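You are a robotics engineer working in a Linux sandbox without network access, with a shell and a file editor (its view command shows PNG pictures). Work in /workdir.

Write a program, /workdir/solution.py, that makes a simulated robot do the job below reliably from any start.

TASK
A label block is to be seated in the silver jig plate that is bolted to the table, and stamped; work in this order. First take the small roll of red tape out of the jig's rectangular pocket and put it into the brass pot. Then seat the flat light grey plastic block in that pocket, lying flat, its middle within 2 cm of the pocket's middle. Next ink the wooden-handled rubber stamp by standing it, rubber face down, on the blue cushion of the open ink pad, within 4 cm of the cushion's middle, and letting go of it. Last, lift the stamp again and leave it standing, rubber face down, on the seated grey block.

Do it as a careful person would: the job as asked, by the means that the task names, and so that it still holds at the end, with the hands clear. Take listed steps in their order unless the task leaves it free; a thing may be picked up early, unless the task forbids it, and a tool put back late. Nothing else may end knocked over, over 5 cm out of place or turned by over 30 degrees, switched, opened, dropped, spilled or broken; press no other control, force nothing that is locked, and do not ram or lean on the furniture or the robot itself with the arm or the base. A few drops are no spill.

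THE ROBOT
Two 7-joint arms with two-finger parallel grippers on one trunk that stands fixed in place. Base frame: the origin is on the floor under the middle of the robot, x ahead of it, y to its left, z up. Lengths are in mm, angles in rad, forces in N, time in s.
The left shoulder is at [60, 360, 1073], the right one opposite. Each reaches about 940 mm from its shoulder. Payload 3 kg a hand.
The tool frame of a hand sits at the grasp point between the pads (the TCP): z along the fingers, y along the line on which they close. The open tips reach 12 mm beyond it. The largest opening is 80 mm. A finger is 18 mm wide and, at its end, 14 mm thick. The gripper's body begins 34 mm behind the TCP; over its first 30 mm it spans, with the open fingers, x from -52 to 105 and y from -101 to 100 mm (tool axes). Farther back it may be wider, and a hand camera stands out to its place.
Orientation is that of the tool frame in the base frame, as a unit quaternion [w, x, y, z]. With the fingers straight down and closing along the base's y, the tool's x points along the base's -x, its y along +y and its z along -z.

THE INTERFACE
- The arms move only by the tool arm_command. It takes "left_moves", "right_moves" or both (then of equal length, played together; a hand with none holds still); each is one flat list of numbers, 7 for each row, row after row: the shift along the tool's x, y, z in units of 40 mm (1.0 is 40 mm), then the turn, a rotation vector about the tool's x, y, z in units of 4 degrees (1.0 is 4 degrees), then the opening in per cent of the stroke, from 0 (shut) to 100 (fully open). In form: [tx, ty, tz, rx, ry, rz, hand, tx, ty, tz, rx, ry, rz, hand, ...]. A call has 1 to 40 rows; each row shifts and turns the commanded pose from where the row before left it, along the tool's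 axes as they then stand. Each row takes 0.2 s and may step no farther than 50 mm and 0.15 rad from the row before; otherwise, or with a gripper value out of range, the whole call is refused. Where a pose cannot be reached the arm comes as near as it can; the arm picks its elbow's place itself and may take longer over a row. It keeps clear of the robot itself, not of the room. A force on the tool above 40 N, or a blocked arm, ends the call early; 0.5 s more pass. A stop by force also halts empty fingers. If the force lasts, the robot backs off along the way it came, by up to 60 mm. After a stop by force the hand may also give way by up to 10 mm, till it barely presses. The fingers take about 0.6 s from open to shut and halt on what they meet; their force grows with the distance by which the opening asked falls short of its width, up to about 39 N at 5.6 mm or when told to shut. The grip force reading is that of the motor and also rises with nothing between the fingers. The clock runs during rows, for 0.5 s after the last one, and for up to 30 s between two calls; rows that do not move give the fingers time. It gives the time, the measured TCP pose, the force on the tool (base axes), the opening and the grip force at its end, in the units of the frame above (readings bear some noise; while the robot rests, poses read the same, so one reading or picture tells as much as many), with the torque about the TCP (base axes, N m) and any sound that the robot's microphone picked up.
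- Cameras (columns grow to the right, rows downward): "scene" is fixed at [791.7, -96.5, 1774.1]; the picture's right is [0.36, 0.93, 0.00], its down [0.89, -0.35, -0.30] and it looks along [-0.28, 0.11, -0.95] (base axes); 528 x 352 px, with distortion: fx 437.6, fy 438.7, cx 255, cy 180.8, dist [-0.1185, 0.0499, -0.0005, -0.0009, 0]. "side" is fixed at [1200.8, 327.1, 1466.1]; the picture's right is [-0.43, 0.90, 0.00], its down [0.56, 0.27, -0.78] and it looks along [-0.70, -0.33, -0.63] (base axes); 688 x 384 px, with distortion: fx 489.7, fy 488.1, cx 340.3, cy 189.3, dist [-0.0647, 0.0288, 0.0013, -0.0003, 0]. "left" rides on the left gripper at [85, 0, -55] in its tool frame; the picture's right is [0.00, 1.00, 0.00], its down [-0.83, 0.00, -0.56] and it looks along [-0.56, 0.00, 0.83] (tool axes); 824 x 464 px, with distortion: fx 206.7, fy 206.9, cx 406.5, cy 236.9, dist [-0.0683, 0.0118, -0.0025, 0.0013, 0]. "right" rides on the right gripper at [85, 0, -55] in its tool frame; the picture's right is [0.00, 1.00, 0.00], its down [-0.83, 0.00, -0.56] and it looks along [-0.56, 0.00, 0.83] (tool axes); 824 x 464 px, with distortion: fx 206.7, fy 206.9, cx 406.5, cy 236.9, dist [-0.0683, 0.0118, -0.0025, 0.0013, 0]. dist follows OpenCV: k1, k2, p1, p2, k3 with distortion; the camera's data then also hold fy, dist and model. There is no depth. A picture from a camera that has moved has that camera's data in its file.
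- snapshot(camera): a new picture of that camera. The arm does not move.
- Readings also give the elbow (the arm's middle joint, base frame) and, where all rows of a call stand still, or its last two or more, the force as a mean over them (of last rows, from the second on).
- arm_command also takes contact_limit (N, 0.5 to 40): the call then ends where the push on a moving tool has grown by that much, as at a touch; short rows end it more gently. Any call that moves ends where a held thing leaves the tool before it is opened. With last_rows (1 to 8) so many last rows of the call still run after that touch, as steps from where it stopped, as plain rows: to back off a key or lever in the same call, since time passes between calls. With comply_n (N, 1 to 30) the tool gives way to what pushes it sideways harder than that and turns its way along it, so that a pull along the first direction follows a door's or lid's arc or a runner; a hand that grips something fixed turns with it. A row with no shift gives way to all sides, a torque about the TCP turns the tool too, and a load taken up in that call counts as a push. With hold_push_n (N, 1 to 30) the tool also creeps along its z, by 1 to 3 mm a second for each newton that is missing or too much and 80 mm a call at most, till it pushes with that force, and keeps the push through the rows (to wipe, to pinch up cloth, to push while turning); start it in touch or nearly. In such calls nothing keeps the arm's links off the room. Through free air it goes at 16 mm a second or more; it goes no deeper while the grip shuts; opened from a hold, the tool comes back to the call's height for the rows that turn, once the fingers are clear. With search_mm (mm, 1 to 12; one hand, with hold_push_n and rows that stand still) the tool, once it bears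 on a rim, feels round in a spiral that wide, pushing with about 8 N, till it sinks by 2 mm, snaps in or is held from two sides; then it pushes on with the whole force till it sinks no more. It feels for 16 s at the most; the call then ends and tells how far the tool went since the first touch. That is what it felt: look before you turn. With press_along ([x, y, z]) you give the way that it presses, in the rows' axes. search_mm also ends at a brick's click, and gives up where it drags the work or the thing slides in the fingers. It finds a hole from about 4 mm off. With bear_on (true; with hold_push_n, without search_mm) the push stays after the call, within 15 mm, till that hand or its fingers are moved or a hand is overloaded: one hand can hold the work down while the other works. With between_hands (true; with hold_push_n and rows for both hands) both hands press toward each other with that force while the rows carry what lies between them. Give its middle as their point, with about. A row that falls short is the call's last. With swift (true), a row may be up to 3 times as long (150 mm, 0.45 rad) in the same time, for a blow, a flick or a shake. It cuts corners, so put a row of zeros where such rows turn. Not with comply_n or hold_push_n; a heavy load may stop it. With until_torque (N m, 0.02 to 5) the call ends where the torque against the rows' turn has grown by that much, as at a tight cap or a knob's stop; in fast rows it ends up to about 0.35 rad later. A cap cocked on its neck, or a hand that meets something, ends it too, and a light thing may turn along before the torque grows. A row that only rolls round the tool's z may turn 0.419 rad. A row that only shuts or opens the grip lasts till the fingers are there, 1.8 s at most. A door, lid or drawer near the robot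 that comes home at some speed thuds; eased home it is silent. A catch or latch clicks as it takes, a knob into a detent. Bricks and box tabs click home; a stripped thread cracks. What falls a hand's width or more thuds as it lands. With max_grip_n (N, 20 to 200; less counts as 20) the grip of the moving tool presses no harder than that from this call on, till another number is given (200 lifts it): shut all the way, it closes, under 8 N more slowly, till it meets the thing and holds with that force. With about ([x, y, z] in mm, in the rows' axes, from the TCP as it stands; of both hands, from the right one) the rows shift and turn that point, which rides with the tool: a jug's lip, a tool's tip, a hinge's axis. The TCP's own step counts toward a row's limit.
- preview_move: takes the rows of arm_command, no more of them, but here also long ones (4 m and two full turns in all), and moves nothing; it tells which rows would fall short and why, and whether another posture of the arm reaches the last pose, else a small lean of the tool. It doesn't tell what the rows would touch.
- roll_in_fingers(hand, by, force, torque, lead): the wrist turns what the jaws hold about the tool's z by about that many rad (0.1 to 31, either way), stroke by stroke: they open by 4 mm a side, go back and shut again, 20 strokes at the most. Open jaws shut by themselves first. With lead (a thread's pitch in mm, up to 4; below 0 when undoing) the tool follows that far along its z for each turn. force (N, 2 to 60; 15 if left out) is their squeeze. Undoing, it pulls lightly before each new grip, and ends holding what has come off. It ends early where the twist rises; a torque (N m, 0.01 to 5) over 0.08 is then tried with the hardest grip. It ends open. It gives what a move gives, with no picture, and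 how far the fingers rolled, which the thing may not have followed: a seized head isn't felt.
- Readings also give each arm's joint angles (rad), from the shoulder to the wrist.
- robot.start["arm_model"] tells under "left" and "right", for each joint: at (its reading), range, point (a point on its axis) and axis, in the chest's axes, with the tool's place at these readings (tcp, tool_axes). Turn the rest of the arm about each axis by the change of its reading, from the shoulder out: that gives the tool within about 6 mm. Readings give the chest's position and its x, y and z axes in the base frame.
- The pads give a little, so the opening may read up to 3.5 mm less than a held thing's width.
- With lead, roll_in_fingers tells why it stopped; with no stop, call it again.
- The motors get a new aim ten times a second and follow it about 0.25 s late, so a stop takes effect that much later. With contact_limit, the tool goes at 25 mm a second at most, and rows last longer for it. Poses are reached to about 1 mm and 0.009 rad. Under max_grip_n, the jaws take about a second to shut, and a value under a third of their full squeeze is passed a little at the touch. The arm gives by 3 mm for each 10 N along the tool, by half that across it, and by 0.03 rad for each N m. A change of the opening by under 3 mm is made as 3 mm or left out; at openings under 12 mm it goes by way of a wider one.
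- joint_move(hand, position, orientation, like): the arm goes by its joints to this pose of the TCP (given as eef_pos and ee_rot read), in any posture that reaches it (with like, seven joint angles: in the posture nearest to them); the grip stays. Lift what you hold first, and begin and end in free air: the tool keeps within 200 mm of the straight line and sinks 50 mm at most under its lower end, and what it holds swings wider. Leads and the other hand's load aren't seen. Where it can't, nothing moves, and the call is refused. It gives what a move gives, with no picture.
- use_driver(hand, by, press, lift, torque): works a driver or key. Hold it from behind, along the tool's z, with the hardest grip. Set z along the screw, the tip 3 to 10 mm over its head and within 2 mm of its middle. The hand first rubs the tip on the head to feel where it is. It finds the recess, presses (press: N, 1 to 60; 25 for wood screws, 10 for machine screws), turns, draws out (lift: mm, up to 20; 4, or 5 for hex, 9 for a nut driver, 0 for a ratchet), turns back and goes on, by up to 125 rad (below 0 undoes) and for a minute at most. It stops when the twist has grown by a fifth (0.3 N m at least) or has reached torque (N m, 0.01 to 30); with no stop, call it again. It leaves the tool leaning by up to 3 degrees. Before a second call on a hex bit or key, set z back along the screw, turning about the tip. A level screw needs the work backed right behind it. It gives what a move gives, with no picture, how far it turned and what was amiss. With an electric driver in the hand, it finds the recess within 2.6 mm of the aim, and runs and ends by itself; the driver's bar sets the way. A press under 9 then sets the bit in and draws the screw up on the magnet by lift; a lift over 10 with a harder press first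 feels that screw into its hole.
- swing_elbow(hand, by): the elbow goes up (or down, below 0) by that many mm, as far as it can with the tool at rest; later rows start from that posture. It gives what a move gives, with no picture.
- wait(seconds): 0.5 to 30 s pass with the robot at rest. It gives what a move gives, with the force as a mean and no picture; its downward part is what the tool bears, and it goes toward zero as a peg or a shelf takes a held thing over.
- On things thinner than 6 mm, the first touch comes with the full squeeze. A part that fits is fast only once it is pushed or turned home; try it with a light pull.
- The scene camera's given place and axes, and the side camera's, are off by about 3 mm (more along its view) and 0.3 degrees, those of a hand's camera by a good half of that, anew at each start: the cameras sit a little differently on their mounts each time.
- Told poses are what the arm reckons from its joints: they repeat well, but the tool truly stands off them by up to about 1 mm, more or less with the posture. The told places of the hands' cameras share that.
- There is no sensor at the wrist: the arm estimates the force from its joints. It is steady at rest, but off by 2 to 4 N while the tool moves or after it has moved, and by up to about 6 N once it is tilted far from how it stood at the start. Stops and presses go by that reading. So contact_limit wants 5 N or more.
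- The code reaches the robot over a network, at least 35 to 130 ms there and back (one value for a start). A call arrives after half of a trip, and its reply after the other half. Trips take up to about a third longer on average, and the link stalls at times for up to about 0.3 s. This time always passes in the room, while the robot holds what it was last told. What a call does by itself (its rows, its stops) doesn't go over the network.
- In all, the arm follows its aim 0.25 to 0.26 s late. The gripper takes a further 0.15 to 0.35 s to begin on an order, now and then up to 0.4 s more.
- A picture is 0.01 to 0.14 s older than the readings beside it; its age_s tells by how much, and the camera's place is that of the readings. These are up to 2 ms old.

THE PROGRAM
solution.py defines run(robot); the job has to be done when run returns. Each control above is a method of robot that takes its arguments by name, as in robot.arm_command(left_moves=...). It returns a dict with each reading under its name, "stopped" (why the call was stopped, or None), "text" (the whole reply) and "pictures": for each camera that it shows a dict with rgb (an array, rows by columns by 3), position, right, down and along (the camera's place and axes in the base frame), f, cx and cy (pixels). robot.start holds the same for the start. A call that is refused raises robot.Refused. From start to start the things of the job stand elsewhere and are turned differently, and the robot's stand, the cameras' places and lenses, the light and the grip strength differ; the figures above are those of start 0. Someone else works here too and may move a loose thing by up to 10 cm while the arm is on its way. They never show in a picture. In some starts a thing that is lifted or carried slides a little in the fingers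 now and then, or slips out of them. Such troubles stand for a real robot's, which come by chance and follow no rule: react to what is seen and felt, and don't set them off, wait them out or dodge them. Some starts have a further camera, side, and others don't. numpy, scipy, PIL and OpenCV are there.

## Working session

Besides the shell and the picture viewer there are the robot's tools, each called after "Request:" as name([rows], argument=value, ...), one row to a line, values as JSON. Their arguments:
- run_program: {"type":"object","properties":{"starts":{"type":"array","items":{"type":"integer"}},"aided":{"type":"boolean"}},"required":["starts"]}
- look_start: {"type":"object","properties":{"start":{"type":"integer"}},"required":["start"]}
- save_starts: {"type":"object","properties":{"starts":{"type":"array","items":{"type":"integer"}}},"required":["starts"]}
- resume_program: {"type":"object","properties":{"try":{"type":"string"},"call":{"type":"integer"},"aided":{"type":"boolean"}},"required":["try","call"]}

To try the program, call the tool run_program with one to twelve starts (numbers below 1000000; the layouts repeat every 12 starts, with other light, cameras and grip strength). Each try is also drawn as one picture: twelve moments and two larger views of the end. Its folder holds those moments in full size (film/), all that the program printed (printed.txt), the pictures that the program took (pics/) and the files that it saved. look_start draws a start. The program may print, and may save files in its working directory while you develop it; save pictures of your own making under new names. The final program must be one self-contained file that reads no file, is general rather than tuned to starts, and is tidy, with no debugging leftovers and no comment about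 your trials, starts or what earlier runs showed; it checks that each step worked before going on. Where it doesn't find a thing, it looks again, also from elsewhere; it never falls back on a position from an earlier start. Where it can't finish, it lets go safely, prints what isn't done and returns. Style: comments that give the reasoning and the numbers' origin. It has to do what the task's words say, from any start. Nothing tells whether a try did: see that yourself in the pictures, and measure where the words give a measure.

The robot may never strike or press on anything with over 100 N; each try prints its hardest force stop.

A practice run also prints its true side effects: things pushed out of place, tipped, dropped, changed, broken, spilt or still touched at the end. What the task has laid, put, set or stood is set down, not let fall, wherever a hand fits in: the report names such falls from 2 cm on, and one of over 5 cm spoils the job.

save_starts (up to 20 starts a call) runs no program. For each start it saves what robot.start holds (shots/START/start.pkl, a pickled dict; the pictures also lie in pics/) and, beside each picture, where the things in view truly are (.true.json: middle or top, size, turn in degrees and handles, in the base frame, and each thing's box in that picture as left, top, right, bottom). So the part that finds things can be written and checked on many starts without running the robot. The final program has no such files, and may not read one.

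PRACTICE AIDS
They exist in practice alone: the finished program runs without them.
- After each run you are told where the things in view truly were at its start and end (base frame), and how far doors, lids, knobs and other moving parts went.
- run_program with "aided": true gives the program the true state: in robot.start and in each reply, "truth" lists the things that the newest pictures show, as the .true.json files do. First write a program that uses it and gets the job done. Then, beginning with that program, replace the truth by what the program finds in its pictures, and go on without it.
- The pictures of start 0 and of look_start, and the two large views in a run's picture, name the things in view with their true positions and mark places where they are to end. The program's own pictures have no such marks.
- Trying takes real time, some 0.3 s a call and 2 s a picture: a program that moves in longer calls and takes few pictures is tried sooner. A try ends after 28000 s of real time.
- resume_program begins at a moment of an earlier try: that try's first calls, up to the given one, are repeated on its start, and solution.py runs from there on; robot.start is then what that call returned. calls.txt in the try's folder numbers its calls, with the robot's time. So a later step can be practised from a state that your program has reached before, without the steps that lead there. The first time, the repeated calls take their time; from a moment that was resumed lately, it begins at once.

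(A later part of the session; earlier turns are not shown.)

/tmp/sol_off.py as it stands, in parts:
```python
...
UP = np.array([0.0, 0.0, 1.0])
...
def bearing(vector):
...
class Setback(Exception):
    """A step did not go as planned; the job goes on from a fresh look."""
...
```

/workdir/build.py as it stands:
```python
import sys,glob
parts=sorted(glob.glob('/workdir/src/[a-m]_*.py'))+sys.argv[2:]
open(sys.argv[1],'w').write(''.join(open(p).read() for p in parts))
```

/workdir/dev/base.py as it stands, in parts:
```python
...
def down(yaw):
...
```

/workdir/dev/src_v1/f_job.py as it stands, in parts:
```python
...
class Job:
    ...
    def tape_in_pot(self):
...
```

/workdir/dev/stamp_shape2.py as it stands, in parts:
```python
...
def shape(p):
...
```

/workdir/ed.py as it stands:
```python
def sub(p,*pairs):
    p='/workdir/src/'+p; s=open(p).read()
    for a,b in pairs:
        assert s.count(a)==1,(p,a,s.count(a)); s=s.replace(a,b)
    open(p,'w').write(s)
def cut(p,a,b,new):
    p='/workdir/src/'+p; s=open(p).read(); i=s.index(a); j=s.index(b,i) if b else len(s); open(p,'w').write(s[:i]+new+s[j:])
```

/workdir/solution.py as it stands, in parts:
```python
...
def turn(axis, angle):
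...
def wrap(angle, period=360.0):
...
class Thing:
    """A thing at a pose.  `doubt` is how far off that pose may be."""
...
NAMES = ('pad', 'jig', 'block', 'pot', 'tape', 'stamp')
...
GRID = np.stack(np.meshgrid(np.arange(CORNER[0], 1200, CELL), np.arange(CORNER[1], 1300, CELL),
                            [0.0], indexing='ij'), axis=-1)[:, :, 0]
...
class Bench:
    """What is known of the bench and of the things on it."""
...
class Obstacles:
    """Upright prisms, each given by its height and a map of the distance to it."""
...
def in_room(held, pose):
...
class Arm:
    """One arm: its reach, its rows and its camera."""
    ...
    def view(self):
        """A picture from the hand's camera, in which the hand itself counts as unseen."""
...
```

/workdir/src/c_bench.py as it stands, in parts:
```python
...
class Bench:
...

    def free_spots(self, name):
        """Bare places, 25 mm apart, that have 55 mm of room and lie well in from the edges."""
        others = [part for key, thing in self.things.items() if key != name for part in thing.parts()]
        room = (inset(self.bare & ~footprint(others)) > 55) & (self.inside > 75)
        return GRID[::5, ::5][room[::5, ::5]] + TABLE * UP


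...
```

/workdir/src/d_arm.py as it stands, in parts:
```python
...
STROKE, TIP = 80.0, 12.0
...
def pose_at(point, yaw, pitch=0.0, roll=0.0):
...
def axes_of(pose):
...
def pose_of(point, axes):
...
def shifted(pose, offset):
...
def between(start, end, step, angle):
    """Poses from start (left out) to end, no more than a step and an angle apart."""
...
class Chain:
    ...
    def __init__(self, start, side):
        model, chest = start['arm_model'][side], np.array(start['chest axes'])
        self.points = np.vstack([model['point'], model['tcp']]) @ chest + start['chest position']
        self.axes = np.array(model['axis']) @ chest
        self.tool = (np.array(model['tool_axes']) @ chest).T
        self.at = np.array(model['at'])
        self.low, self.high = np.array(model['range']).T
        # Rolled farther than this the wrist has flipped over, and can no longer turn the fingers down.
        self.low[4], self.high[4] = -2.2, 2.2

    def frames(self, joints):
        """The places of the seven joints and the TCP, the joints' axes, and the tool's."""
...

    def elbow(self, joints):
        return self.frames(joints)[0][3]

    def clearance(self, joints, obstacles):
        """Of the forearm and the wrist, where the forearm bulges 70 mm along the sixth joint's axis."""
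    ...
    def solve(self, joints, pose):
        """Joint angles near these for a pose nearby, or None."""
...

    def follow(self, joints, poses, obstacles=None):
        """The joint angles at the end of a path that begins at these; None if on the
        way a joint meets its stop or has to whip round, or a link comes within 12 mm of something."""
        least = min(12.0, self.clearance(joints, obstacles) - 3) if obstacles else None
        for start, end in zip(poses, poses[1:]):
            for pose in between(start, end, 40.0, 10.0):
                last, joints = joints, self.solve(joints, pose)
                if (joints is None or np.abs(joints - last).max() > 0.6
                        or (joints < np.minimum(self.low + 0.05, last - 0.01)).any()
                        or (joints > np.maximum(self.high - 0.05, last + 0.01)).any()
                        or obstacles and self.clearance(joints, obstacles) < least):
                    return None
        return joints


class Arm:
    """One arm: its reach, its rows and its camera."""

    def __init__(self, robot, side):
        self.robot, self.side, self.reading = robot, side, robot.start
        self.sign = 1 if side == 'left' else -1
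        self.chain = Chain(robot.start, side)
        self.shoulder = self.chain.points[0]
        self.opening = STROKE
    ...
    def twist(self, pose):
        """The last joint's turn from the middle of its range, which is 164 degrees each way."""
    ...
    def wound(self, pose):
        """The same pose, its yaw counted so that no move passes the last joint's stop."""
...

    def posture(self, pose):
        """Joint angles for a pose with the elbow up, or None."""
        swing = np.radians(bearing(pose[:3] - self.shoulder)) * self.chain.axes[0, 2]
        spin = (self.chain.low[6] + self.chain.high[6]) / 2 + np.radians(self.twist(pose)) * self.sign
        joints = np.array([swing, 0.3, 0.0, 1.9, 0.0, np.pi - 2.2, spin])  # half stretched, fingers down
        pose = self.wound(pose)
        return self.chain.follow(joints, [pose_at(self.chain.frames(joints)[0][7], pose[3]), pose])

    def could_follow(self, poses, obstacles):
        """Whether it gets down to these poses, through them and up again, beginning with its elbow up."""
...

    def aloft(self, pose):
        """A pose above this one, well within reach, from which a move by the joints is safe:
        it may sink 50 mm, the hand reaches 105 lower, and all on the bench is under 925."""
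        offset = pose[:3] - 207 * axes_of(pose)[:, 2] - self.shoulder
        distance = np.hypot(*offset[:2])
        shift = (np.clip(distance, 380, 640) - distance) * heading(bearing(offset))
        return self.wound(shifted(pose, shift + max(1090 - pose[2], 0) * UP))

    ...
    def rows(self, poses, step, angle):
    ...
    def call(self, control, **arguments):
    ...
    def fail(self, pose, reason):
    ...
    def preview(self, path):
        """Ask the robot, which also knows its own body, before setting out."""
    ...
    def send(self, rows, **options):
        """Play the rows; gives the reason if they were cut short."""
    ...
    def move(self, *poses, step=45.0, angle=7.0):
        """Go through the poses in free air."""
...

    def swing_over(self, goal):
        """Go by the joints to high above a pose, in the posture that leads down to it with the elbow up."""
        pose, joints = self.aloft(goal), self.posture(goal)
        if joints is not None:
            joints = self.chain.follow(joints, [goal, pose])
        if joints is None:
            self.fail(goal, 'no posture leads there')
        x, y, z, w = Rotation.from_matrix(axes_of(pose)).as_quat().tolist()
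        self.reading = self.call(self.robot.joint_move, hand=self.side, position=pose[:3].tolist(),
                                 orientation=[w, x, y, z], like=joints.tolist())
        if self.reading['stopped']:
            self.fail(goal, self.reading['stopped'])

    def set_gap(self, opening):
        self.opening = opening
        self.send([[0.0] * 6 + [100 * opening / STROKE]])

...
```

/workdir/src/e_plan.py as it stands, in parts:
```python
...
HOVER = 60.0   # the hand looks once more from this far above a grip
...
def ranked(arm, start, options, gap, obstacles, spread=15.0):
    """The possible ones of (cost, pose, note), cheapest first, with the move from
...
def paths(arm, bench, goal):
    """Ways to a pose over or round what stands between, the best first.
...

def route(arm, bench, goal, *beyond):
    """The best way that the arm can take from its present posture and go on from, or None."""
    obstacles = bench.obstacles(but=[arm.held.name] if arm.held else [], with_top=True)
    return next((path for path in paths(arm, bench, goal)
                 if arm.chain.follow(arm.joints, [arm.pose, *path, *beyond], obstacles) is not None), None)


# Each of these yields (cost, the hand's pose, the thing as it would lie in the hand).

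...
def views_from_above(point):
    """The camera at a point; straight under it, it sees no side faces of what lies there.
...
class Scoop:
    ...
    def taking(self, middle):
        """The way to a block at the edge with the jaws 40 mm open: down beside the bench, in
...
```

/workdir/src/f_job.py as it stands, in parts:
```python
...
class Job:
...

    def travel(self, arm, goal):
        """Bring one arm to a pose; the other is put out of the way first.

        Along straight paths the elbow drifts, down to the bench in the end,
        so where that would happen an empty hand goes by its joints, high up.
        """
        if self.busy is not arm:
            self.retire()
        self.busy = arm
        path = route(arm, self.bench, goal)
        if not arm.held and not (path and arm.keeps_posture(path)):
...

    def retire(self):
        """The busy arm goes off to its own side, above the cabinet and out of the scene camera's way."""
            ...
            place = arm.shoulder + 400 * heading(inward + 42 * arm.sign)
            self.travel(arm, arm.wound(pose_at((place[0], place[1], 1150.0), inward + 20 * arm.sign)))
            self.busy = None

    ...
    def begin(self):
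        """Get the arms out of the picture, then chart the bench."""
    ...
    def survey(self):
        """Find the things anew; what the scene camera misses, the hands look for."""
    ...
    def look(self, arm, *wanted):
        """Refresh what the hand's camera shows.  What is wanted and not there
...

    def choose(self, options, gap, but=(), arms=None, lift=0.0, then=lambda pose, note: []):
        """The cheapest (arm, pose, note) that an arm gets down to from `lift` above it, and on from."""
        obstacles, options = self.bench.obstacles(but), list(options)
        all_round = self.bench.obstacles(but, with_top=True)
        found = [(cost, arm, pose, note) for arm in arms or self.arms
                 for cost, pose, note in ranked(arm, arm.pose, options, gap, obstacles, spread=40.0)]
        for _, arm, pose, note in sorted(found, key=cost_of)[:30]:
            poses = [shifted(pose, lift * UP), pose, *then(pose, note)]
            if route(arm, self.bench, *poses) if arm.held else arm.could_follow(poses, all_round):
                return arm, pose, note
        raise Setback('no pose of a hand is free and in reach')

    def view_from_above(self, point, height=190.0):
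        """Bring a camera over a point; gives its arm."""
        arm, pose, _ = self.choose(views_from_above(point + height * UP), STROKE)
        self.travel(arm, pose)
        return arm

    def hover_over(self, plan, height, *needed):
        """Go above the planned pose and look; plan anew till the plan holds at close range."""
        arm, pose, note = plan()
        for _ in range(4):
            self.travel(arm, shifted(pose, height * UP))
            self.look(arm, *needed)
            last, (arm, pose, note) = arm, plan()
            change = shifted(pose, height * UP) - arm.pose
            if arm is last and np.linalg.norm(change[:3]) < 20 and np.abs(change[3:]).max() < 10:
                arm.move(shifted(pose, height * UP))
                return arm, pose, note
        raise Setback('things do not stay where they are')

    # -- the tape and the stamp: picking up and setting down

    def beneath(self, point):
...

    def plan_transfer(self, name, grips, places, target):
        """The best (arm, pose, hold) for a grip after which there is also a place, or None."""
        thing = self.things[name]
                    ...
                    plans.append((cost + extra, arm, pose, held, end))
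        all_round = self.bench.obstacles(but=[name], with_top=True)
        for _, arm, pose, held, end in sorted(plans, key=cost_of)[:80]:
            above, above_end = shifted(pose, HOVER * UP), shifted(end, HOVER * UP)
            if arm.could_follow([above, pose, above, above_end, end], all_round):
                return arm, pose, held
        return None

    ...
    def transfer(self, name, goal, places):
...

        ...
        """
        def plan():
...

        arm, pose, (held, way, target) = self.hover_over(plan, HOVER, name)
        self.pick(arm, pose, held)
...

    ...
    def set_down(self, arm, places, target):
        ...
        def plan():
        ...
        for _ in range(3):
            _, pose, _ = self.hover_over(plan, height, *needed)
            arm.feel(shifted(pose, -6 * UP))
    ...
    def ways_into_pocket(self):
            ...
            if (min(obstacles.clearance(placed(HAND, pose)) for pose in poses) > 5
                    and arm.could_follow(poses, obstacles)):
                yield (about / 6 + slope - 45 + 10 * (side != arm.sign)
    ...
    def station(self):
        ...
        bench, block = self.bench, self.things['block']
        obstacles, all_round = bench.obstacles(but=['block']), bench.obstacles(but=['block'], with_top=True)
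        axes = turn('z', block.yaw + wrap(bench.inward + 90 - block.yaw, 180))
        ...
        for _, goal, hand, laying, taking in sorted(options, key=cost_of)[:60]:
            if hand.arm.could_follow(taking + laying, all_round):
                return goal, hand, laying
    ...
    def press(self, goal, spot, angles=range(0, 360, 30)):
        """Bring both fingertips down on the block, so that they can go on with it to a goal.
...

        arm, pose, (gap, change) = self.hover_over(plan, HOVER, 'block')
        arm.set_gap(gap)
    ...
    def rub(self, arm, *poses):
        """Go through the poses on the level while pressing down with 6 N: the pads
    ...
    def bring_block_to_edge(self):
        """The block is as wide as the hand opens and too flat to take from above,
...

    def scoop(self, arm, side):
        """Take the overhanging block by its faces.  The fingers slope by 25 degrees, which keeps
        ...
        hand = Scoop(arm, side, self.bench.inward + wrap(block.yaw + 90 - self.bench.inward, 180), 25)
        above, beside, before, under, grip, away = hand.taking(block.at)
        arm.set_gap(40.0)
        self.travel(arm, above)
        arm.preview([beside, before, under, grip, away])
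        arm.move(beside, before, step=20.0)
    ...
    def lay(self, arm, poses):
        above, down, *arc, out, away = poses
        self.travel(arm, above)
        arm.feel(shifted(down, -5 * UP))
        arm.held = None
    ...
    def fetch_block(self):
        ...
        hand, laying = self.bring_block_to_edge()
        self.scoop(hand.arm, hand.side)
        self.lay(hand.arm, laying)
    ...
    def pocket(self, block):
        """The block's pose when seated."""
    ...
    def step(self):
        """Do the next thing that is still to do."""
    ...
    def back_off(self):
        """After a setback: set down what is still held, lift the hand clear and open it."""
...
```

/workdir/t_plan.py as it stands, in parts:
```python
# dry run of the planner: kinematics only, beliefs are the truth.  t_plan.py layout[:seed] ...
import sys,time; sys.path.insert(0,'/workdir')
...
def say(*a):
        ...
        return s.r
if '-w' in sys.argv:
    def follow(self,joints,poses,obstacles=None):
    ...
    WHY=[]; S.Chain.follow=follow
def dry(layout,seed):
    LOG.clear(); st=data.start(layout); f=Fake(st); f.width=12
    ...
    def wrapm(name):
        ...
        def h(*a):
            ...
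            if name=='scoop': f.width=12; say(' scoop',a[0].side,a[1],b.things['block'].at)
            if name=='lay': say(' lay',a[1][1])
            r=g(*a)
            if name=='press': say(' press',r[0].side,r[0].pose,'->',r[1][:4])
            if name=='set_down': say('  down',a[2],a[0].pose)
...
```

```bash
cd /workdir && python3 - <<'E'
from ed import sub,cut
sub('d_arm.py',("""        # Rolled farther than this the wrist has flipped over, and can no longer turn the fingers down.
        self.low[4], self.high[4] = -2.2, 2.2
""","""        # Half stretched with the fingers down: the elbow straight up, then swung out to either side.
        upright = np.array([0.0, 0.3, 0.0, 1.9, 0.0, np.pi - 2.2, (self.low[6] + self.high[6]) / 2])
        pose, self.stances = self.pose(upright), [upright]
        for swing in (0.6, -0.6, 1.2, -1.2):
            joints = upright
            for _ in range(6):
                joints = self.solve(joints + swing / 6 * np.array([1, 0, -1, 0, 0, 0, 0]), pose)
            self.stances.append(joints)
"""),
("""    def elbow(self, joints):
        return self.frames(joints)[0][3]
""","""    def pose(self, joints):
        points, _, tool = self.frames(joints)
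        return pose_of(points[7], tool)
"""))
cut('d_arm.py','    def follow(self','class Arm:','''    def follow(self, joints, poses, obstacles, spare=0.0):
        """The joint angles at the end of a path that begins at these; None if on the way a joint
        comes to its stop or has to whip round, or a link comes too near to something.

        A plan keeps something to spare, so that it still holds from a slightly different posture.
        """
        room = min(8 + 8 * spare, self.clearance(joints, obstacles) - 3)
        low, high = self.low + 0.03 + 0.09 * spare, self.high - 0.03 - 0.09 * spare
        low, high = np.minimum(low, joints - 0.02), np.maximum(high, joints + 0.02)
        for start, end in zip(poses, poses[1:]):
            for pose in between(start, end, 40.0, 10.0):
                last, joints = joints, self.solve(joints, pose)
                if (joints is None or np.abs(joints - last).max() > 0.8 - 0.3 * spare
                        or (joints < low).any() or (joints > high).any() or self.clearance(joints, obstacles) < room):
                    return None
        return joints


''')
cut('d_arm.py','    def posture(self','    def aloft(','''    def posture_for(self, poses, obstacles):
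        """Joint angles, aloft over the first of these poses, from which the arm gets
        down to it, through the others and up again.  Or None."""
        top = self.aloft(poses[0])
        turned = np.zeros(7)
        turned[0] = np.radians(bearing(top[:3] - self.shoulder)) * self.chain.axes[0, 2]
        turned[6] = np.radians(self.twist(top)) * self.sign
        for stance in self.chain.stances:
            start = pose_at(self.chain.pose(stance + turned)[:3], top[3])
            joints = self.chain.follow(stance + turned, [start, top], obstacles)
            if joints is not None and self.chain.follow(
                    joints, [top, *poses, self.aloft(poses[-1])], obstacles, spare=1.0) is not None:
                return joints
        return None

''')
cut('d_arm.py','    def swing_over(','    def set_gap','''    def swing(self, pose, joints):
        """Go to a pose by the joints, into that posture."""
        x, y, z, w = Rotation.from_matrix(axes_of(pose)).as_quat().tolist()
        self.reading = self.call(self.robot.joint_move, hand=self.side, position=pose[:3].tolist(),
                                 orientation=[w, x, y, z], like=joints.tolist())
        if self.reading['stopped']:
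            self.fail(pose, self.reading['stopped'])

''')
sub('d_arm.py',("        return self.wound(shifted(pose, shift + max(1090 - pose[2], 0) * UP))","        return shifted(pose, shift + max(1090 - pose[2], 0) * UP)"))
cut('e_plan.py','def route(','# Each of these yields','''def route(arm, bench, poses):
    """The best way to the first of these poses that the arm can take from its present
    posture, so that it also gets through the others and up again.  Or None."""
    obstacles, beyond = bench.all_round(), [*poses[1:], arm.aloft(poses[-1])]
    return next((path for path in paths(arm, bench, poses[0])
                 if arm.chain.follow(arm.joints, [arm.pose, *path, *beyond], obstacles) is not None), None)


''')
sub('c_bench.py',("    def free_spots(self, name):",'''    def all_round(self):
        """What the forearm has to keep off.  It never comes as low as the tape."""
        return self.obstacles(but=['tape'], with_top=True)

    def free_spots(self, name):'''))
cut('f_job.py','    def travel(','    def retire(','''    def travel(self, arm, poses):
        """Bring one arm to the first of these poses, in a posture that is good for the others too.

        The other arm is put out of the way first.  Along straight paths the elbow drifts,
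        so an empty hand that would end up awkwardly rises and goes by its joints instead.
        """
        if self.busy is not arm:
            self.retire()
        self.busy = arm
        path = route(arm, self.bench, poses)
        if not arm.held and not (path and arm.drift(path) < 1.0):
            joints = arm.posture_for(poses, self.bench.all_round())
            if joints is None:
                arm.fail(poses[0], 'no posture leads there')
            stopped = arm.send(arm.rows(paths(arm, self.bench, arm.aloft(arm.pose))[0], 45.0, 7.0))
            if arm.pose[2] < 1060:
                arm.fail(poses[0], stopped or 'it cannot rise')
            arm.swing(arm.aloft(poses[0]), joints)
            path = route(arm, self.bench, poses)
        if not path:
            arm.fail(poses[0], 'no way leads there')
        arm.preview(path + poses[1:2])
        arm.move(*path)

''')
sub('f_job.py',("self.travel(arm, arm.wound(pose_at((place[0], place[1], 1150.0), inward + 20 * arm.sign)))","self.travel(arm, [arm.wound(pose_at((place[0], place[1], 1150.0), inward + 20 * arm.sign))])"))
cut('f_job.py','    def choose(','    # -- the tape and the stamp','''    def choose(self, options, gap, but=(), arms=None, lift=0.0, then=lambda pose, note: []):
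        """The cheapest option that an arm gets down to from `lift` above it, and on from,
        as a plan: (arm, poses, note), the poses being above it, at it, and what follows."""
        obstacles, all_round, options = self.bench.obstacles(but), self.bench.all_round(), list(options)
        found = [(cost, arm, pose, note) for arm in arms or self.arms
                 for cost, pose, note in ranked(arm, arm.pose, options, gap, obstacles, spread=40.0)]
        for _, arm, pose, note in sorted(found, key=cost_of)[:30]:
            poses = [shifted(pose, lift * UP), pose, *then(pose, note)]
            if (route(arm, self.bench, poses) if arm.held else arm.posture_for(poses, all_round)) is not None:
                return arm, poses, note
        raise Setback('no pose of a hand is free and in reach')

    def view_from_above(self, point, height=190.0):
        """Bring a camera over a point; gives its arm."""
        arm, poses, _ = self.choose(views_from_above(point + height * UP), STROKE)
        self.travel(arm, poses)
        return arm

    def hover_over(self, plan, *needed):
        """Go above the planned pose and look; plan anew till the plan holds at close range."""
        arm, poses, note = plan()
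        for _ in range(4):
            self.travel(arm, poses)
            self.look(arm, *needed)
            last, (arm, poses, note) = arm, plan()
            change = poses[0] - arm.pose
            if (arm is last and np.linalg.norm(change[:3]) < 20 and np.abs(change[3:]).max() < 10
                    and route(arm, self.bench, poses)):
                arm.move(poses[0])
                return arm, poses[1], note
        raise Setback('things do not stay where they are')

''')
sub('f_job.py',
('"""The best (arm, pose, hold) for a grip','"""The best (arm, poses, hold) for a grip'),
("        all_round = self.bench.obstacles(but=[name], with_top=True)\n","        all_round = self.bench.all_round()\n"),
("""            above, above_end = shifted(pose, HOVER * UP), shifted(end, HOVER * UP)
            if arm.could_follow([above, pose, above, above_end, end], all_round):
                return arm, pose, held
""","""            above = shifted(pose, HOVER * UP)
            poses = [above, pose, above, shifted(end, HOVER * UP), end]
            if arm.posture_for(poses, all_round) is not None:
                return arm, poses, held
"""),
("self.hover_over(plan, HOVER, name)","self.hover_over(plan, name)"),
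("self.hover_over(plan, height, *needed)","self.hover_over(plan, *needed)"),
("self.hover_over(plan, HOVER, 'block')","self.hover_over(plan, 'block')"),
("                    and arm.could_follow(poses, obstacles)):","                    and arm.posture_for(poses, obstacles) is not None):"),
("bench.obstacles(but=['block']), bench.obstacles(but=['block'], with_top=True)","bench.obstacles(but=['block']), bench.all_round()"),
("            if hand.arm.could_follow(taking + laying, all_round):","            if hand.arm.posture_for(taking + laying, all_round) is not None:"),
("    def scoop(self, arm, side):","    def scoop(self, arm, side, laying):"),
("""        above, beside, before, under, grip, away = hand.taking(block.at)
        arm.set_gap(40.0)
        self.travel(arm, above)
""","""        above, beside, before, under, grip, away = taking = hand.taking(block.at)
        arm.set_gap(40.0)
        self.travel(arm, taking + laying)
"""),
("""        above, down, *arc, out, away = poses
        self.travel(arm, above)
""","""        _, down, *arc, out, away = poses
        self.travel(arm, poses)
"""),
("self.scoop(hand.arm, hand.side)","self.scoop(hand.arm, hand.side, laying)"))
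sub('d_arm.py',("    def aloft(self",'''    def drift(self, path, obstacles):
        """How far the third joint, which swings the elbow out, is turned at the end of a path (rad)."""
        return abs(self.chain.follow(self.joints, [self.pose, *path], obstacles)[2])

    def aloft(self'''))
sub('f_job.py',("""        path = route(arm, self.bench, poses)
        if not arm.held and not (path and arm.drift(path) < 1.0):
            joints = arm.posture_for(poses, self.bench.all_round())
""","""        path, all_round = route(arm, self.bench, poses), self.bench.all_round()
        if not arm.held and not (path and arm.drift(path, all_round) < max(abs(arm.joints[2]) + 0.1, 0.8)):
            joints = arm.posture_for(poses, all_round)
"""))
s=open('t_plan.py').read()
i=s.index("if '-w' in sys.argv:"); j=s.index("def dry(")
s=s[:i]+s[j:]
s=s.replace("if name=='lay': say(' lay',a[1][1])","if name=='lay': say(' lay',a[1][1],np.degrees(a[0].joints))").replace("            if name=='press'","            if name=='lay': say('   end',np.degrees(a[0].joints))\n            if name=='press'")
open('t_plan.py','w').write(s)
E
(python3 t_plan.py 7 -v; python3 t_plan.py 0 1 2 3 4) > /tmp/o1 2>&1 & python3 t_plan.py 5 6 8 9 10 11 > /tmp/o2 2>&1; wait; cat /tmp/o1 /tmp/o2 | cut -c1-250
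```

```text
7:0 All done. tR tL sR sR  press 2 hops 1 rows 508 link 38 cpu 10 trouble 0 
 pick tape right [ 705. -318.  812.  -15.   30.    0.]
  down [] [664.  31. 873. 150. -60.  -0.]
 pick tape left [675.  25. 836.  60.   0.   0.]
  down ['pot'] [778.  60. 932.  30.   0.  -0.]
 press right [ 647. -114.  804.   30.   -0.    0.] -> [622. -44. 804.  30.]
 scoop right -1 [614. -44. 780.]
 lay [ 710. -300.  853.   90.    0.   36.] [  17.   33.   18.  121. -134.   49.   60.]
   end [ 42.  32. -49. 127. -68. -21. -10.]
 press right [ 710. -300.  814.  150.   -0.   -0.] -> [ 710. -300.  814.  150.]
 pick stamp right [737. -61. 840. 105.  30.   0.]
  down ['pad'] [709. 192. 913.  14.  30.  -0.]
 pick stamp right [709. 192. 853.  15.  30.   0.]
  down ['jig', 'block'] [ 710. -300.  921.  -55.   30.    0.]
All done.
0:0 All done. tR tR sL sL  press 2 hops 2 rows 465 link 36 cpu 12 trouble 0 
1:0 All done. tR tR sL sL  press 2 hops 0 rows 499 link 37 cpu 13 trouble 0 
2:0 All done. tR tR sL sL  press 2 hops 4 rows 481 link 66 cpu 12 trouble 0 
3:0 All done. tR tR sR sR  press 2 hops 2 rows 485 link 61 cpu 10 trouble 0 
4:0 All done. tR tR tL sL sL  press 2 hops 4 rows 628 link 22 cpu 13 trouble 0 
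5:0 All done. tR tR sR sR  press 2 hops 2 rows 582 link 34 cpu 12 trouble 0 
6:0 All done. tL tL sL sL  press 2 hops 4 rows 515 link 42 cpu 9 trouble 0 
8:0 All done. tR tR sL sL  press 2 hops 4 rows 446 link 25 cpu 10 trouble 0 
9:0 All done. tR tL sL sL  press 2 hops 1 rows 577 link 27 cpu 11 trouble 0 
10:0 All done. tR tR sL sL  press 2 hops 5 rows 505 link 42 cpu 13 trouble 0 
11:0 All done. tR tL sR sR  press 2 hops 1 rows 513 link 9 cpu 12 trouble 0 
```

```bash
cd /workdir && python3 - <<'E'
from ed import sub,cut
sub('e_plan.py',("def route(arm, bench, poses):","def route(arm, bench, poses, spare=0.0):"),("[arm.pose, *path, *beyond], obstacles) is not None), None)","[arm.pose, *path, *beyond], obstacles, spare) is not None), None)"))
sub('f_job.py',("        path, all_round = route(arm, self.bench, poses), self.bench.all_round()\n","        path, all_round = route(arm, self.bench, poses, spare=float(not arm.held)), self.bench.all_round()\n"))
E
cat > src/z_debug.py <<'E'

# ======================= debug only
import time as _time, pickle as _pickle, builtins as _b
np.set_printoptions(precision=1, suppress=True, linewidth=220)
_TN = {'tape': 'insulating tape', 'pot': 'brass oil pot', 'block': 'plastic test coupon', 'jig': 'pocket of the coupon jig', 'stamp': 'rubber stamp', 'pad': 'ink pad'}
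_S = {'truth': [], 'n': 0, 't': 0, 'pics': []}
def _true(name):
    for t in _S['truth'] or []:
        if t['name'] == _TN[name] and (('top' in t) == (name in ('jig', 'pad'))): return t
class _Robot:
    def __init__(s, robot): s.r = robot; s.start = robot.start; s.Refused = robot.Refused; _S['truth'] = robot.start.get('truth')
    def __getattr__(s, k):
        f = getattr(s.r, k)
        def g(**kw):
            r = f(**kw); _S['n'] += 1; _S['t'] = r.get('time_s', _S['t'])
            if k == 'snapshot':
                _S['truth'] = r.get('truth'); _S['pic'] = r['pictures'][kw['camera']]
                _S['pics'].append((_S['n'], kw['camera'], _S['pic']['position'], {n: _true(n) for n in _TN}))
                for n in _TN:
                    t = _true(n)
                    if t:
                        c = np.array(t.get('centre', t.get('top'))); o = _S.get(n)
                        if o is None or np.linalg.norm(o - c) > 1.5: print(f"      true {n} {c} yaw {t['yaw']:.0f} tilt {t.get('tilt', 0):.0f}  [{_S['n']}]"); _S[n] = c
            if k == 'joint_move': print(f"      hop {kw['hand']} off {np.degrees(np.abs(np.array(r[kw['hand'] + '_joint angles']) - kw['like']).max()):.0f}")
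            if r.get('stopped') and 'as much as was asked' not in r['stopped']: print('      STOP', _S['n'], r['stopped'])
            if k == 'arm_command' and 'sound' in r['text'].lower(): print('      SOUND', _S['n'], [l for l in r['text'].split('\n') if 'sound' in l.lower()])
            return r
        return g
_update = Bench.update
def _upd(self, view, wanted, others=()):
    old = dict(self.things); found = _update(self, view, wanted, others); out = ''
    for n in NAMES:
        th = self.things.get(n)
        if th is not None and th is not old.get(n):
            t = _true(n); out += f' | {n}'
            if t:
                c = np.array(t.get('centre', t.get('top'))); mid = th.at + th.axes @ [0, 0, 39 if n == 'stamp' else 0]
                out += f" e{(mid - c)[:2]}" + (f" {wrap(th.yaw - t['yaw'], 180):.1f}d" if n not in ('pot', 'tape') else '')
            else: out += f' {th.at} {th.yaw:.0f}'
            out += f" ±{th.doubt:.0f}" + ('' if th.upright else ' LYING')
    print(f"    see[{_S['n']}]{out}", *(['MISSING', found] if found else []))
    return found
Bench.update = _upd
def _trace(cls, name):
    f = getattr(cls, name)
    def g(self, *a, **k):
        print(f"  > {name} [{_S['n']}] t={_S['t']:.0f}", *[x.side if isinstance(x, Arm) else x for x in a if isinstance(x, (str, np.ndarray, Arm, int))], *([a[1][1]] if name == 'lay' else [a[0].at, a[0].yaw] if name == 'press' else []))
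        return f(self, *a, **k)
    setattr(cls, name, g)
for _n in ('transfer', 'pick', 'set_down', 'press', 'scoop', 'lay', 'settle_block', 'survey', 'put_away'): _trace(Job, _n)
_ch = Arm.check_hold
def _check(self, view):
    h0 = self.held; _ch(self, view); h = self.held; t = _true(h.name); th = in_room(h, self.pose)
    e = th.at + th.axes @ [0, 0, 39 if h.name == 'stamp' else 0] - t['centre'] if t else None
    print(f"    hold {h.name}", f"moved {h.at - h0.at} {np.degrees(np.arcsin((h.axes @ h0.axes.T)[0, 2])):.1f}d" if h is not h0 else '', f"err {e} tilt {np.degrees(np.arccos(min(abs(th.axes[2, 2]), 1))):.0f} true {t and t['tilt']}")
Arm.check_hold = _check
_feel = Arm.feel
def _f(self, pose, force=6.0):
    r = _feel(self, pose, force)
    if r: print(f"    touch [{_S['n']}] short by {self.pose[:3] - pose[:3]}")
    return r
Arm.feel = _f
_move = Arm.move
def _m(self, *poses, **k):
    q = self.chain.follow(self.joints, [self.pose, *poses], Obstacles([(0, np.zeros(GRID.shape[:2]))])) if len(poses) > 4 else None
    _move(self, *poses, **k)
    if q is not None and np.abs(q - self.joints).max() > 0.2: print('      MODEL', np.degrees(q).round(), np.degrees(self.joints).round())
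Arm.move = _m
_rub = Job.rub
def _r(self, arm, *poses):
    _rub(self, arm, *poses); print(f"    rubbed dz {arm.pose[2] - poses[-1][2]:.1f}")
Job.rub = _r
_log = []
def print(*a):
    _log.append(' '.join(str(round(x, 1) if isinstance(x, float) else x)[:900] for x in a))
    if _log[-1][0] != ' ': _b.print(_log[-1][:150])
_run = run
def run(robot):
    try: _run(_Robot(robot))
    except Exception:
        import traceback; print(traceback.format_exc()[-900:])
    print('END t', _S['t'], 'calls', _S['n'], 'cpu', round(_time.process_time()))
    open('log.txt', 'w').write('\n'.join(_log) + '\n'); _pickle.dump(_S['pics'], open('pics.pkl', 'wb'))
E
cat > dev/x_jig.py <<'E'

def _exp(robot):
    job = Job(robot); job.begin(); job.survey()
    while not job.bench.tape_in_pot(): job.step()
    jig = job.things['jig']
    job.look(job.view_from_above(jig.at), 'jig'); jig = job.things['jig']
    out = []
    def shot(arm):
        arm.view(); t = _true('block')
        out.append((_S['pic'], arm.pose, arm.gap, jig.at, jig.yaw, t)); _pickle.dump(out, open('jig.pkl', 'wb'))
        job.things['block'] = Thing('block', (*t['centre'][:2], t['centre'][2] - 6), turn('z', t['yaw']), 5.0)
    shot(job.busy)
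    hand, laying = job.bring_block_to_edge(); job.scoop(hand.arm, hand.side, laying)
    rng = np.random.default_rng(int(robot.start['right_eef_pos'][0] * 10))
    job.lay(hand.arm, [shifted(p, 9 * hand.forward + [0, 0, 4]) for p in laying])
    look = job.look; job.look = lambda arm, *w: shot(arm)
    shot(job.view_from_above(jig.at))
    for dx, dy, da in ((0, 14, 0), (12, 12, 6), (-10, 18, -12), (22, -6, 20), (-14, -16, 4), (0, -32, -8), (40, 5, 3), (8, 5, 2), (0, 0, 0)):
        b = job.things['block']; s = job.pocket(b)
        goal = Thing('block', jig.at + jig.axes @ [dx, dy, 15], turn('z', da) @ s.axes)
        try:
            arm, end = job.press(goal, (0., 0.), (60, 120, 240, 300)); job.rub(arm, end); arm.move(shifted(arm.pose, 30 * UP))
        except Setback as e: print('x', e); job.back_off()
        shot(job.view_from_above(jig.at))
    job.retire()
_run = _exp
E
python3 build.py solution.py src/z_debug.py dev/x_jig.py
```

```text
(no output)
```

Request:
run_program(starts=[0,5,7], aided=true)

```text
start 0: the program ran to its end; ended at 53 s after 36 calls; force stops 0; side effects: none; picture: runs/015_start0/film.png
truly, at the start (base frame, mm): insulating tape middle [656.0, -194.0, 799.0], turned 28.0 degrees; brass oil pot middle [682.0, 135.0, 820.0], turned 138.0 degrees; plastic test coupon middle [630.0, -14.0, 786.0], turned -90.0 degrees; pocket of the coupon jig top [660.0, -200.0, 790.0], turned -90.0 degrees; rubber stamp middle [802.0, 83.0, 819.0], turned -7.0 degrees; ink pad top [635.0, 288.0, 794.0], turned 38.0 degrees; green start button middle [590.0, -585.0, 873.0], slid to -0.0 (shut 0.0, open 5.0); ink pad middle [612.0, 317.0, 788.0], turned 38.0 degrees; speed dial middle [720.0, -620.0, 874.0], turned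 to 90.0 degrees (shut 0.0, open 270.0); red stop button middle [590.0, -650.0, 873.0], slid to -0.0 (shut 0.0, open 5.0); spindle plug middle [680.0, -484.0, 700.0], turned 180.0 degrees
truly, at the end (base frame, mm): insulating tape middle [799.0, -25.0, 810.0], turned 90.0 degrees; brass oil pot middle [682.0, 135.0, 820.0], turned 138.0 degrees; plastic test coupon middle [630.0, -14.0, 786.0], turned -90.0 degrees; pocket of the coupon jig top [660.0, -200.0, 790.0], turned -90.0 degrees; rubber stamp middle [802.0, 83.0, 819.0], turned -7.0 degrees; ink pad top [635.0, 288.0, 794.0], turned 38.0 degrees; dirty white rag middle [1108.0, -5.0, 800.0], its own corners [[1078.0, 157.0, 808.0], [1168.0, 33.0, 780.0], [1016.0, -96.0, 781.0], [1201.0, -29.0, 782.0]], 33% lying open; spindle tool middle [899.0, 373.0, 849.0], turned 43.0 degrees; ink pad middle [612.0, 317.0, 788.0], turned 38.0 degrees; spindle cord middle [791.0, -267.0, 607.0]
truly, parts that move: green start button slides from 0 (shut) to 5 (open) mm: -0 at the start, -0 to -0 on the way, -0 at the end; speed dial turns from 0 (shut) to 270 (open) degrees: 90 at the start, 90 to 90 on the way, 90 at the end; red stop button slides from 0 (shut) to 5 (open) mm: -0 at the start, -0 to -0 on the way, -0 at the end; vacuum valve lever turns from 0 (shut) to 90 (open) degrees: 0 at the start, 0 to 0 on the way, 0 at the end
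n(_Robot(robot))
         ~~~~^^^^^^^^^^^^^^^
  File "solution.py", line 1754, in _exp
    while not job.bench.tape_in_pot(): job.step()
             
END t 52.7 calls 36 cpu 11

start 5: the program ran to its end; ended at 376 s after 233 calls; force stops 2, the hardest at 40 N; side effects: none; picture: runs/015_start5/film.png
truly, at the start (base frame, mm): insulating tape middle [256.0, -609.0, 799.0], turned 52.0 degrees; brass oil pot middle [531.0, -472.0, 820.0], turned -46.0 degrees; plastic test coupon middle [353.0, -408.0, 786.0], turned -135.0 degrees; pocket of the coupon jig top [255.0, -608.0, 790.0], turned -135.0 degrees; rubber stamp middle [612.0, -522.0, 819.0], turned -61.0 degrees; ink pad top [560.0, -189.0, 794.0], turned -159.0 degrees; green start button middle [-67.0, -831.0, 873.0], slid to -0.0 (shut 0.0, open 5.0); speed dial middle [0.0, -948.0, 874.0], turned to 90.0 degrees (shut 0.0, open 270.0); red stop button middle [-113.0, -877.0, 873.0], slid to -0.0 (shut 0.0, open 5.0); vacuum pump switch middle [-99.0, -1047.0, 877.0], turned to 0.0 degrees (shut 0.0, open 90.0); vacuum valve lever middle [-200.0, -971.0, 889.0], turned to 0.0 degrees (shut 0.0, open 90.0); spindle plug middle [68.0, -823.0, 700.0], turned 135.0 degrees
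truly, at the end (base frame, mm): insulating tape middle [535.0, -473.0, 815.0], turned 0.0 degrees; brass oil pot middle [532.0, -472.0, 820.0], turned -46.0 degrees; plastic test coupon middle [257.0, -608.0, 796.0], turned 45.0 degrees; pocket of the coupon jig top [255.0, -608.0, 790.0], turned -135.0 degrees; rubber stamp middle [612.0, -522.0, 819.0], turned -61.0 degrees; ink pad top [560.0, -189.0, 794.0], turned -159.0 degrees; green start button middle [-67.0, -831.0, 873.0], slid to -0.0 (shut 0.0, open 5.0); speed dial middle [0.0, -948.0, 874.0], turned to 90.0 degrees (shut 0.0, open 270.0); red stop button middle [-113.0, -877.0, 873.0], slid to -0.0 (shut 0.0, open 5.0); vacuum pump switch middle [-99.0, -1047.0, 877.0], turned to 0.0 degrees (shut 0.0, open 90.0); vacuum valve lever middle [-200.0, -971.0, 889.0], turned to 0.0 degrees (shut 0.0, open 90.0)
truly, parts that move: green start button slides from 0 (shut) to 5 (open) mm: -0 at the start, -0 to -0 on the way, -0 at the end; speed dial turns from 0 (shut) to 270 (open) degrees: 90 at the start, 90 to 90 on the way, 90 at the end; red stop button slides from 0 (shut) to 5 (open) mm: -0 at the start, -0 to -0 on the way, -0 at the end; vacuum pump switch turns from 0 (shut) to 90 (open) degrees: 0 at the start, 0 to 0 on the way, 0 at the end; vacuum valve lever turns from 0 (shut) to 90 (open) degrees: 0 at the start, 0 to 0 on the way, 0 at the end
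x the right arm does not get through: stopped in row 5 (right hand): the force on the tool passed its limit at 40 N (the readings are from after the s
END t 376.2 calls 233 cpu 24

start 7: the program ran to its end; ended at 117 s after 63 calls; force stops 1, the hardest at 40 N; side effects: none; picture: runs/015_start7/film.png
truly, at the start (base frame, mm): insulating tape middle [708.0, -319.0, 799.0], turned 152.0 degrees; brass oil pot middle [778.0, 60.0, 820.0], turned 51.0 degrees; plastic test coupon middle [639.0, -114.0, 786.0], turned -90.0 degrees; pocket of the coupon jig top [710.0, -300.0, 790.0], turned -90.0 degrees; rubber stamp middle [737.0, -61.0, 819.0], turned -109.0 degrees; ink pad top [709.0, 192.0, 794.0], turned -20.0 degrees; ink pad middle [721.0, 226.0, 788.0], turned -20.0 degrees; spindle tool middle [949.0, 273.0, 849.0], turned 43.0 degrees
truly, at the end (base frame, mm): insulating tape middle [779.0, 61.0, 814.0], turned -120.0 degrees; brass oil pot middle [778.0, 60.0, 820.0], turned 51.0 degrees; plastic test coupon middle [620.0, -66.0, 786.0], turned -90.0 degrees; pocket of the coupon jig top [710.0, -300.0, 790.0], turned -90.0 degrees; rubber stamp middle [737.0, -61.0, 819.0], turned -109.0 degrees; ink pad top [709.0, 192.0, 794.0], turned -20.0 degrees; ink pad middle [721.0, 226.0, 788.0], turned -20.0 degrees; spindle cord middle [841.0, -367.0, 607.0]; spindle tool middle [949.0, 273.0, 849.0], turned 43.0 degrees
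truly, parts that move: green start button slides from 0 (shut) to 5 (open) mm: -0 at the start, -0 to -0 on the way, -0 at the end; red stop button slides from 0 (shut) to 5 (open) mm: -0 at the start, -0 to -0 on the way, -0 at the end; speed dial turns from 0 (shut) to 270 (open) degrees: 90 at the start, 90 to 90 on the way, 90 at the end
robot))
         ~~~~^^^^^^^^^^^^^^^
  File "solution.py", line 1763, in _exp
    hand, laying = job.bring_block_to_edge(); job.scoop(hand.arm, hand.s
END t 116.6 calls 63 cpu 16
```

```bash
cd /workdir; ls; ls src dev runs | head -100; wc -l src/*.py; cat lg.sh; ./lg.sh 015_start0 | tail -60
```

```text
build.py
cls.py
data.py
dev
ed.py
geo.py
grid.py
lg.sh
mont.py
off.py
pics
runs
shots
solution.py
src
start0
summ.py
t_dbg.py
t_plan.py
t_scene.py
dev:
base.py
ik1.py
p1.py
p2.py
p3.py
p4.py
p5.py
src_v1
stamp_shape.py
stamp_shape2.py
stamp_test.py
x2.py
x_jig.py
x_joints.py

runs:
002_start0
003_start0
004_start0
005_start0
006_start0
007_start1
010_start0
011_start0
012_start0
012_start1
012_start2
012_start3
012_start4
012_start5
013_start0
014_start0
015_start0
015_start5
015_start7

src:
a_head.py
b_vision.py
c_bench.py
d_arm.py
e_plan.py
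f_job.py
z_debug.py
  114 src/a_head.py
  208 src/b_vision.py
  293 src/c_bench.py
  325 src/d_arm.py
  237 src/e_plan.py
  490 src/f_job.py
   83 src/z_debug.py
 1750 total
#!/bin/bash
# lg.sh run [pattern to drop]
tail -n +7 runs/$1/log.txt | grep -v -E "^    see\[[0-9]+\]$" | sed 's/stopped in row/row/; s/; the commanded pose.*//' | uniq | cut -c1-${2:-170}
    see[8] | pad e[-0.6 -1.6] 1.5d ±12 | jig e[-2.4 -3.5] -0.1d ±11 | block e[-1.8 -3.3] -0.1d ±11 | pot e[-1.1 -2.8] ±12 | tape e[-2.2 -3.5] ±11 | stamp e[-1.  -2.4] 0.1
  > survey [8] t=10
    see[9] | pad e[-0.3 -3.1] 0.1d ±12 | tape e[-2.  -3.3] ±11 | stamp e[-0.8 -2.4] 1.0d ±11
  > transfer [9] t=10 tape pot
      hop right off 2
    see[14] | tape e[0.4 0.3] ±5
  > pick [15] t=26 right [ 659.3 -194.5  811.5  165.    30.     0. ]
  > set_down [19] t=33 right
      true tape [777. -25. 834.] yaw 88 tilt 88  [22]
    hold tape moved [ 2.3 -0.   0.4] -2.7d err [0.  0.6 3.2] tilt 87 true 88
      true tape [800. -26. 833.] yaw 91 tilt 91  [25]
    hold tape  err [-0.1  0.3  2.7] tilt 90 true 91
    touch [27] short by [-0.1  0.4  7.5]
      true tape [799. -25. 810.] yaw 90 tilt 90  [30]
    see[30] | tape e[1.4 1. ] ±5 LYING
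  > transfer [30] t=45 tape pot
    see[33] MISSING ['tape']
    see[34] MISSING ['tape']
    see[36] MISSING ['tape']
n(_Robot(robot))
         ~~~~^^^^^^^^^^^^^^^
  File "solution.py", line 1754, in _exp
    while not job.bench.tape_in_pot(): job.step()
                                       ~~~~~~~~^^
  File "solution.py", line 1604, in step
    self.transfer('tape', 'pot', lambda held: places_in_pot(held, things['pot']))
    ~~~~~~~~~~~~~^^^^^^^^^^^^^^^^^^^^^^^^^^^^^^^^^^^^^^^^^^^^^^^^^^^^^^^^^^^^^^^^
  File "solution.py", line 1715, in g
    return f(self, *a, **k)
  File "solution.py", line 1369, in transfer
    arm, pose, (held, way, target) = self.hover_over(plan, name)
                                     ~~~~~~~~~~~~~~~^^^^^^^^^^^^
  File "solution.py", line 1298, in hover_over
    self.look(arm, *needed)
    ~~~~~~~~~^^^^^^^^^^^^^^
  File "solution.py", line 1272, in look
    raise Setback(f'the {" and the ".join(missing)} is not where it was')
<run_path>.Setback: the tape is not where it was

END t 52.7 calls 36 cpu 11
```

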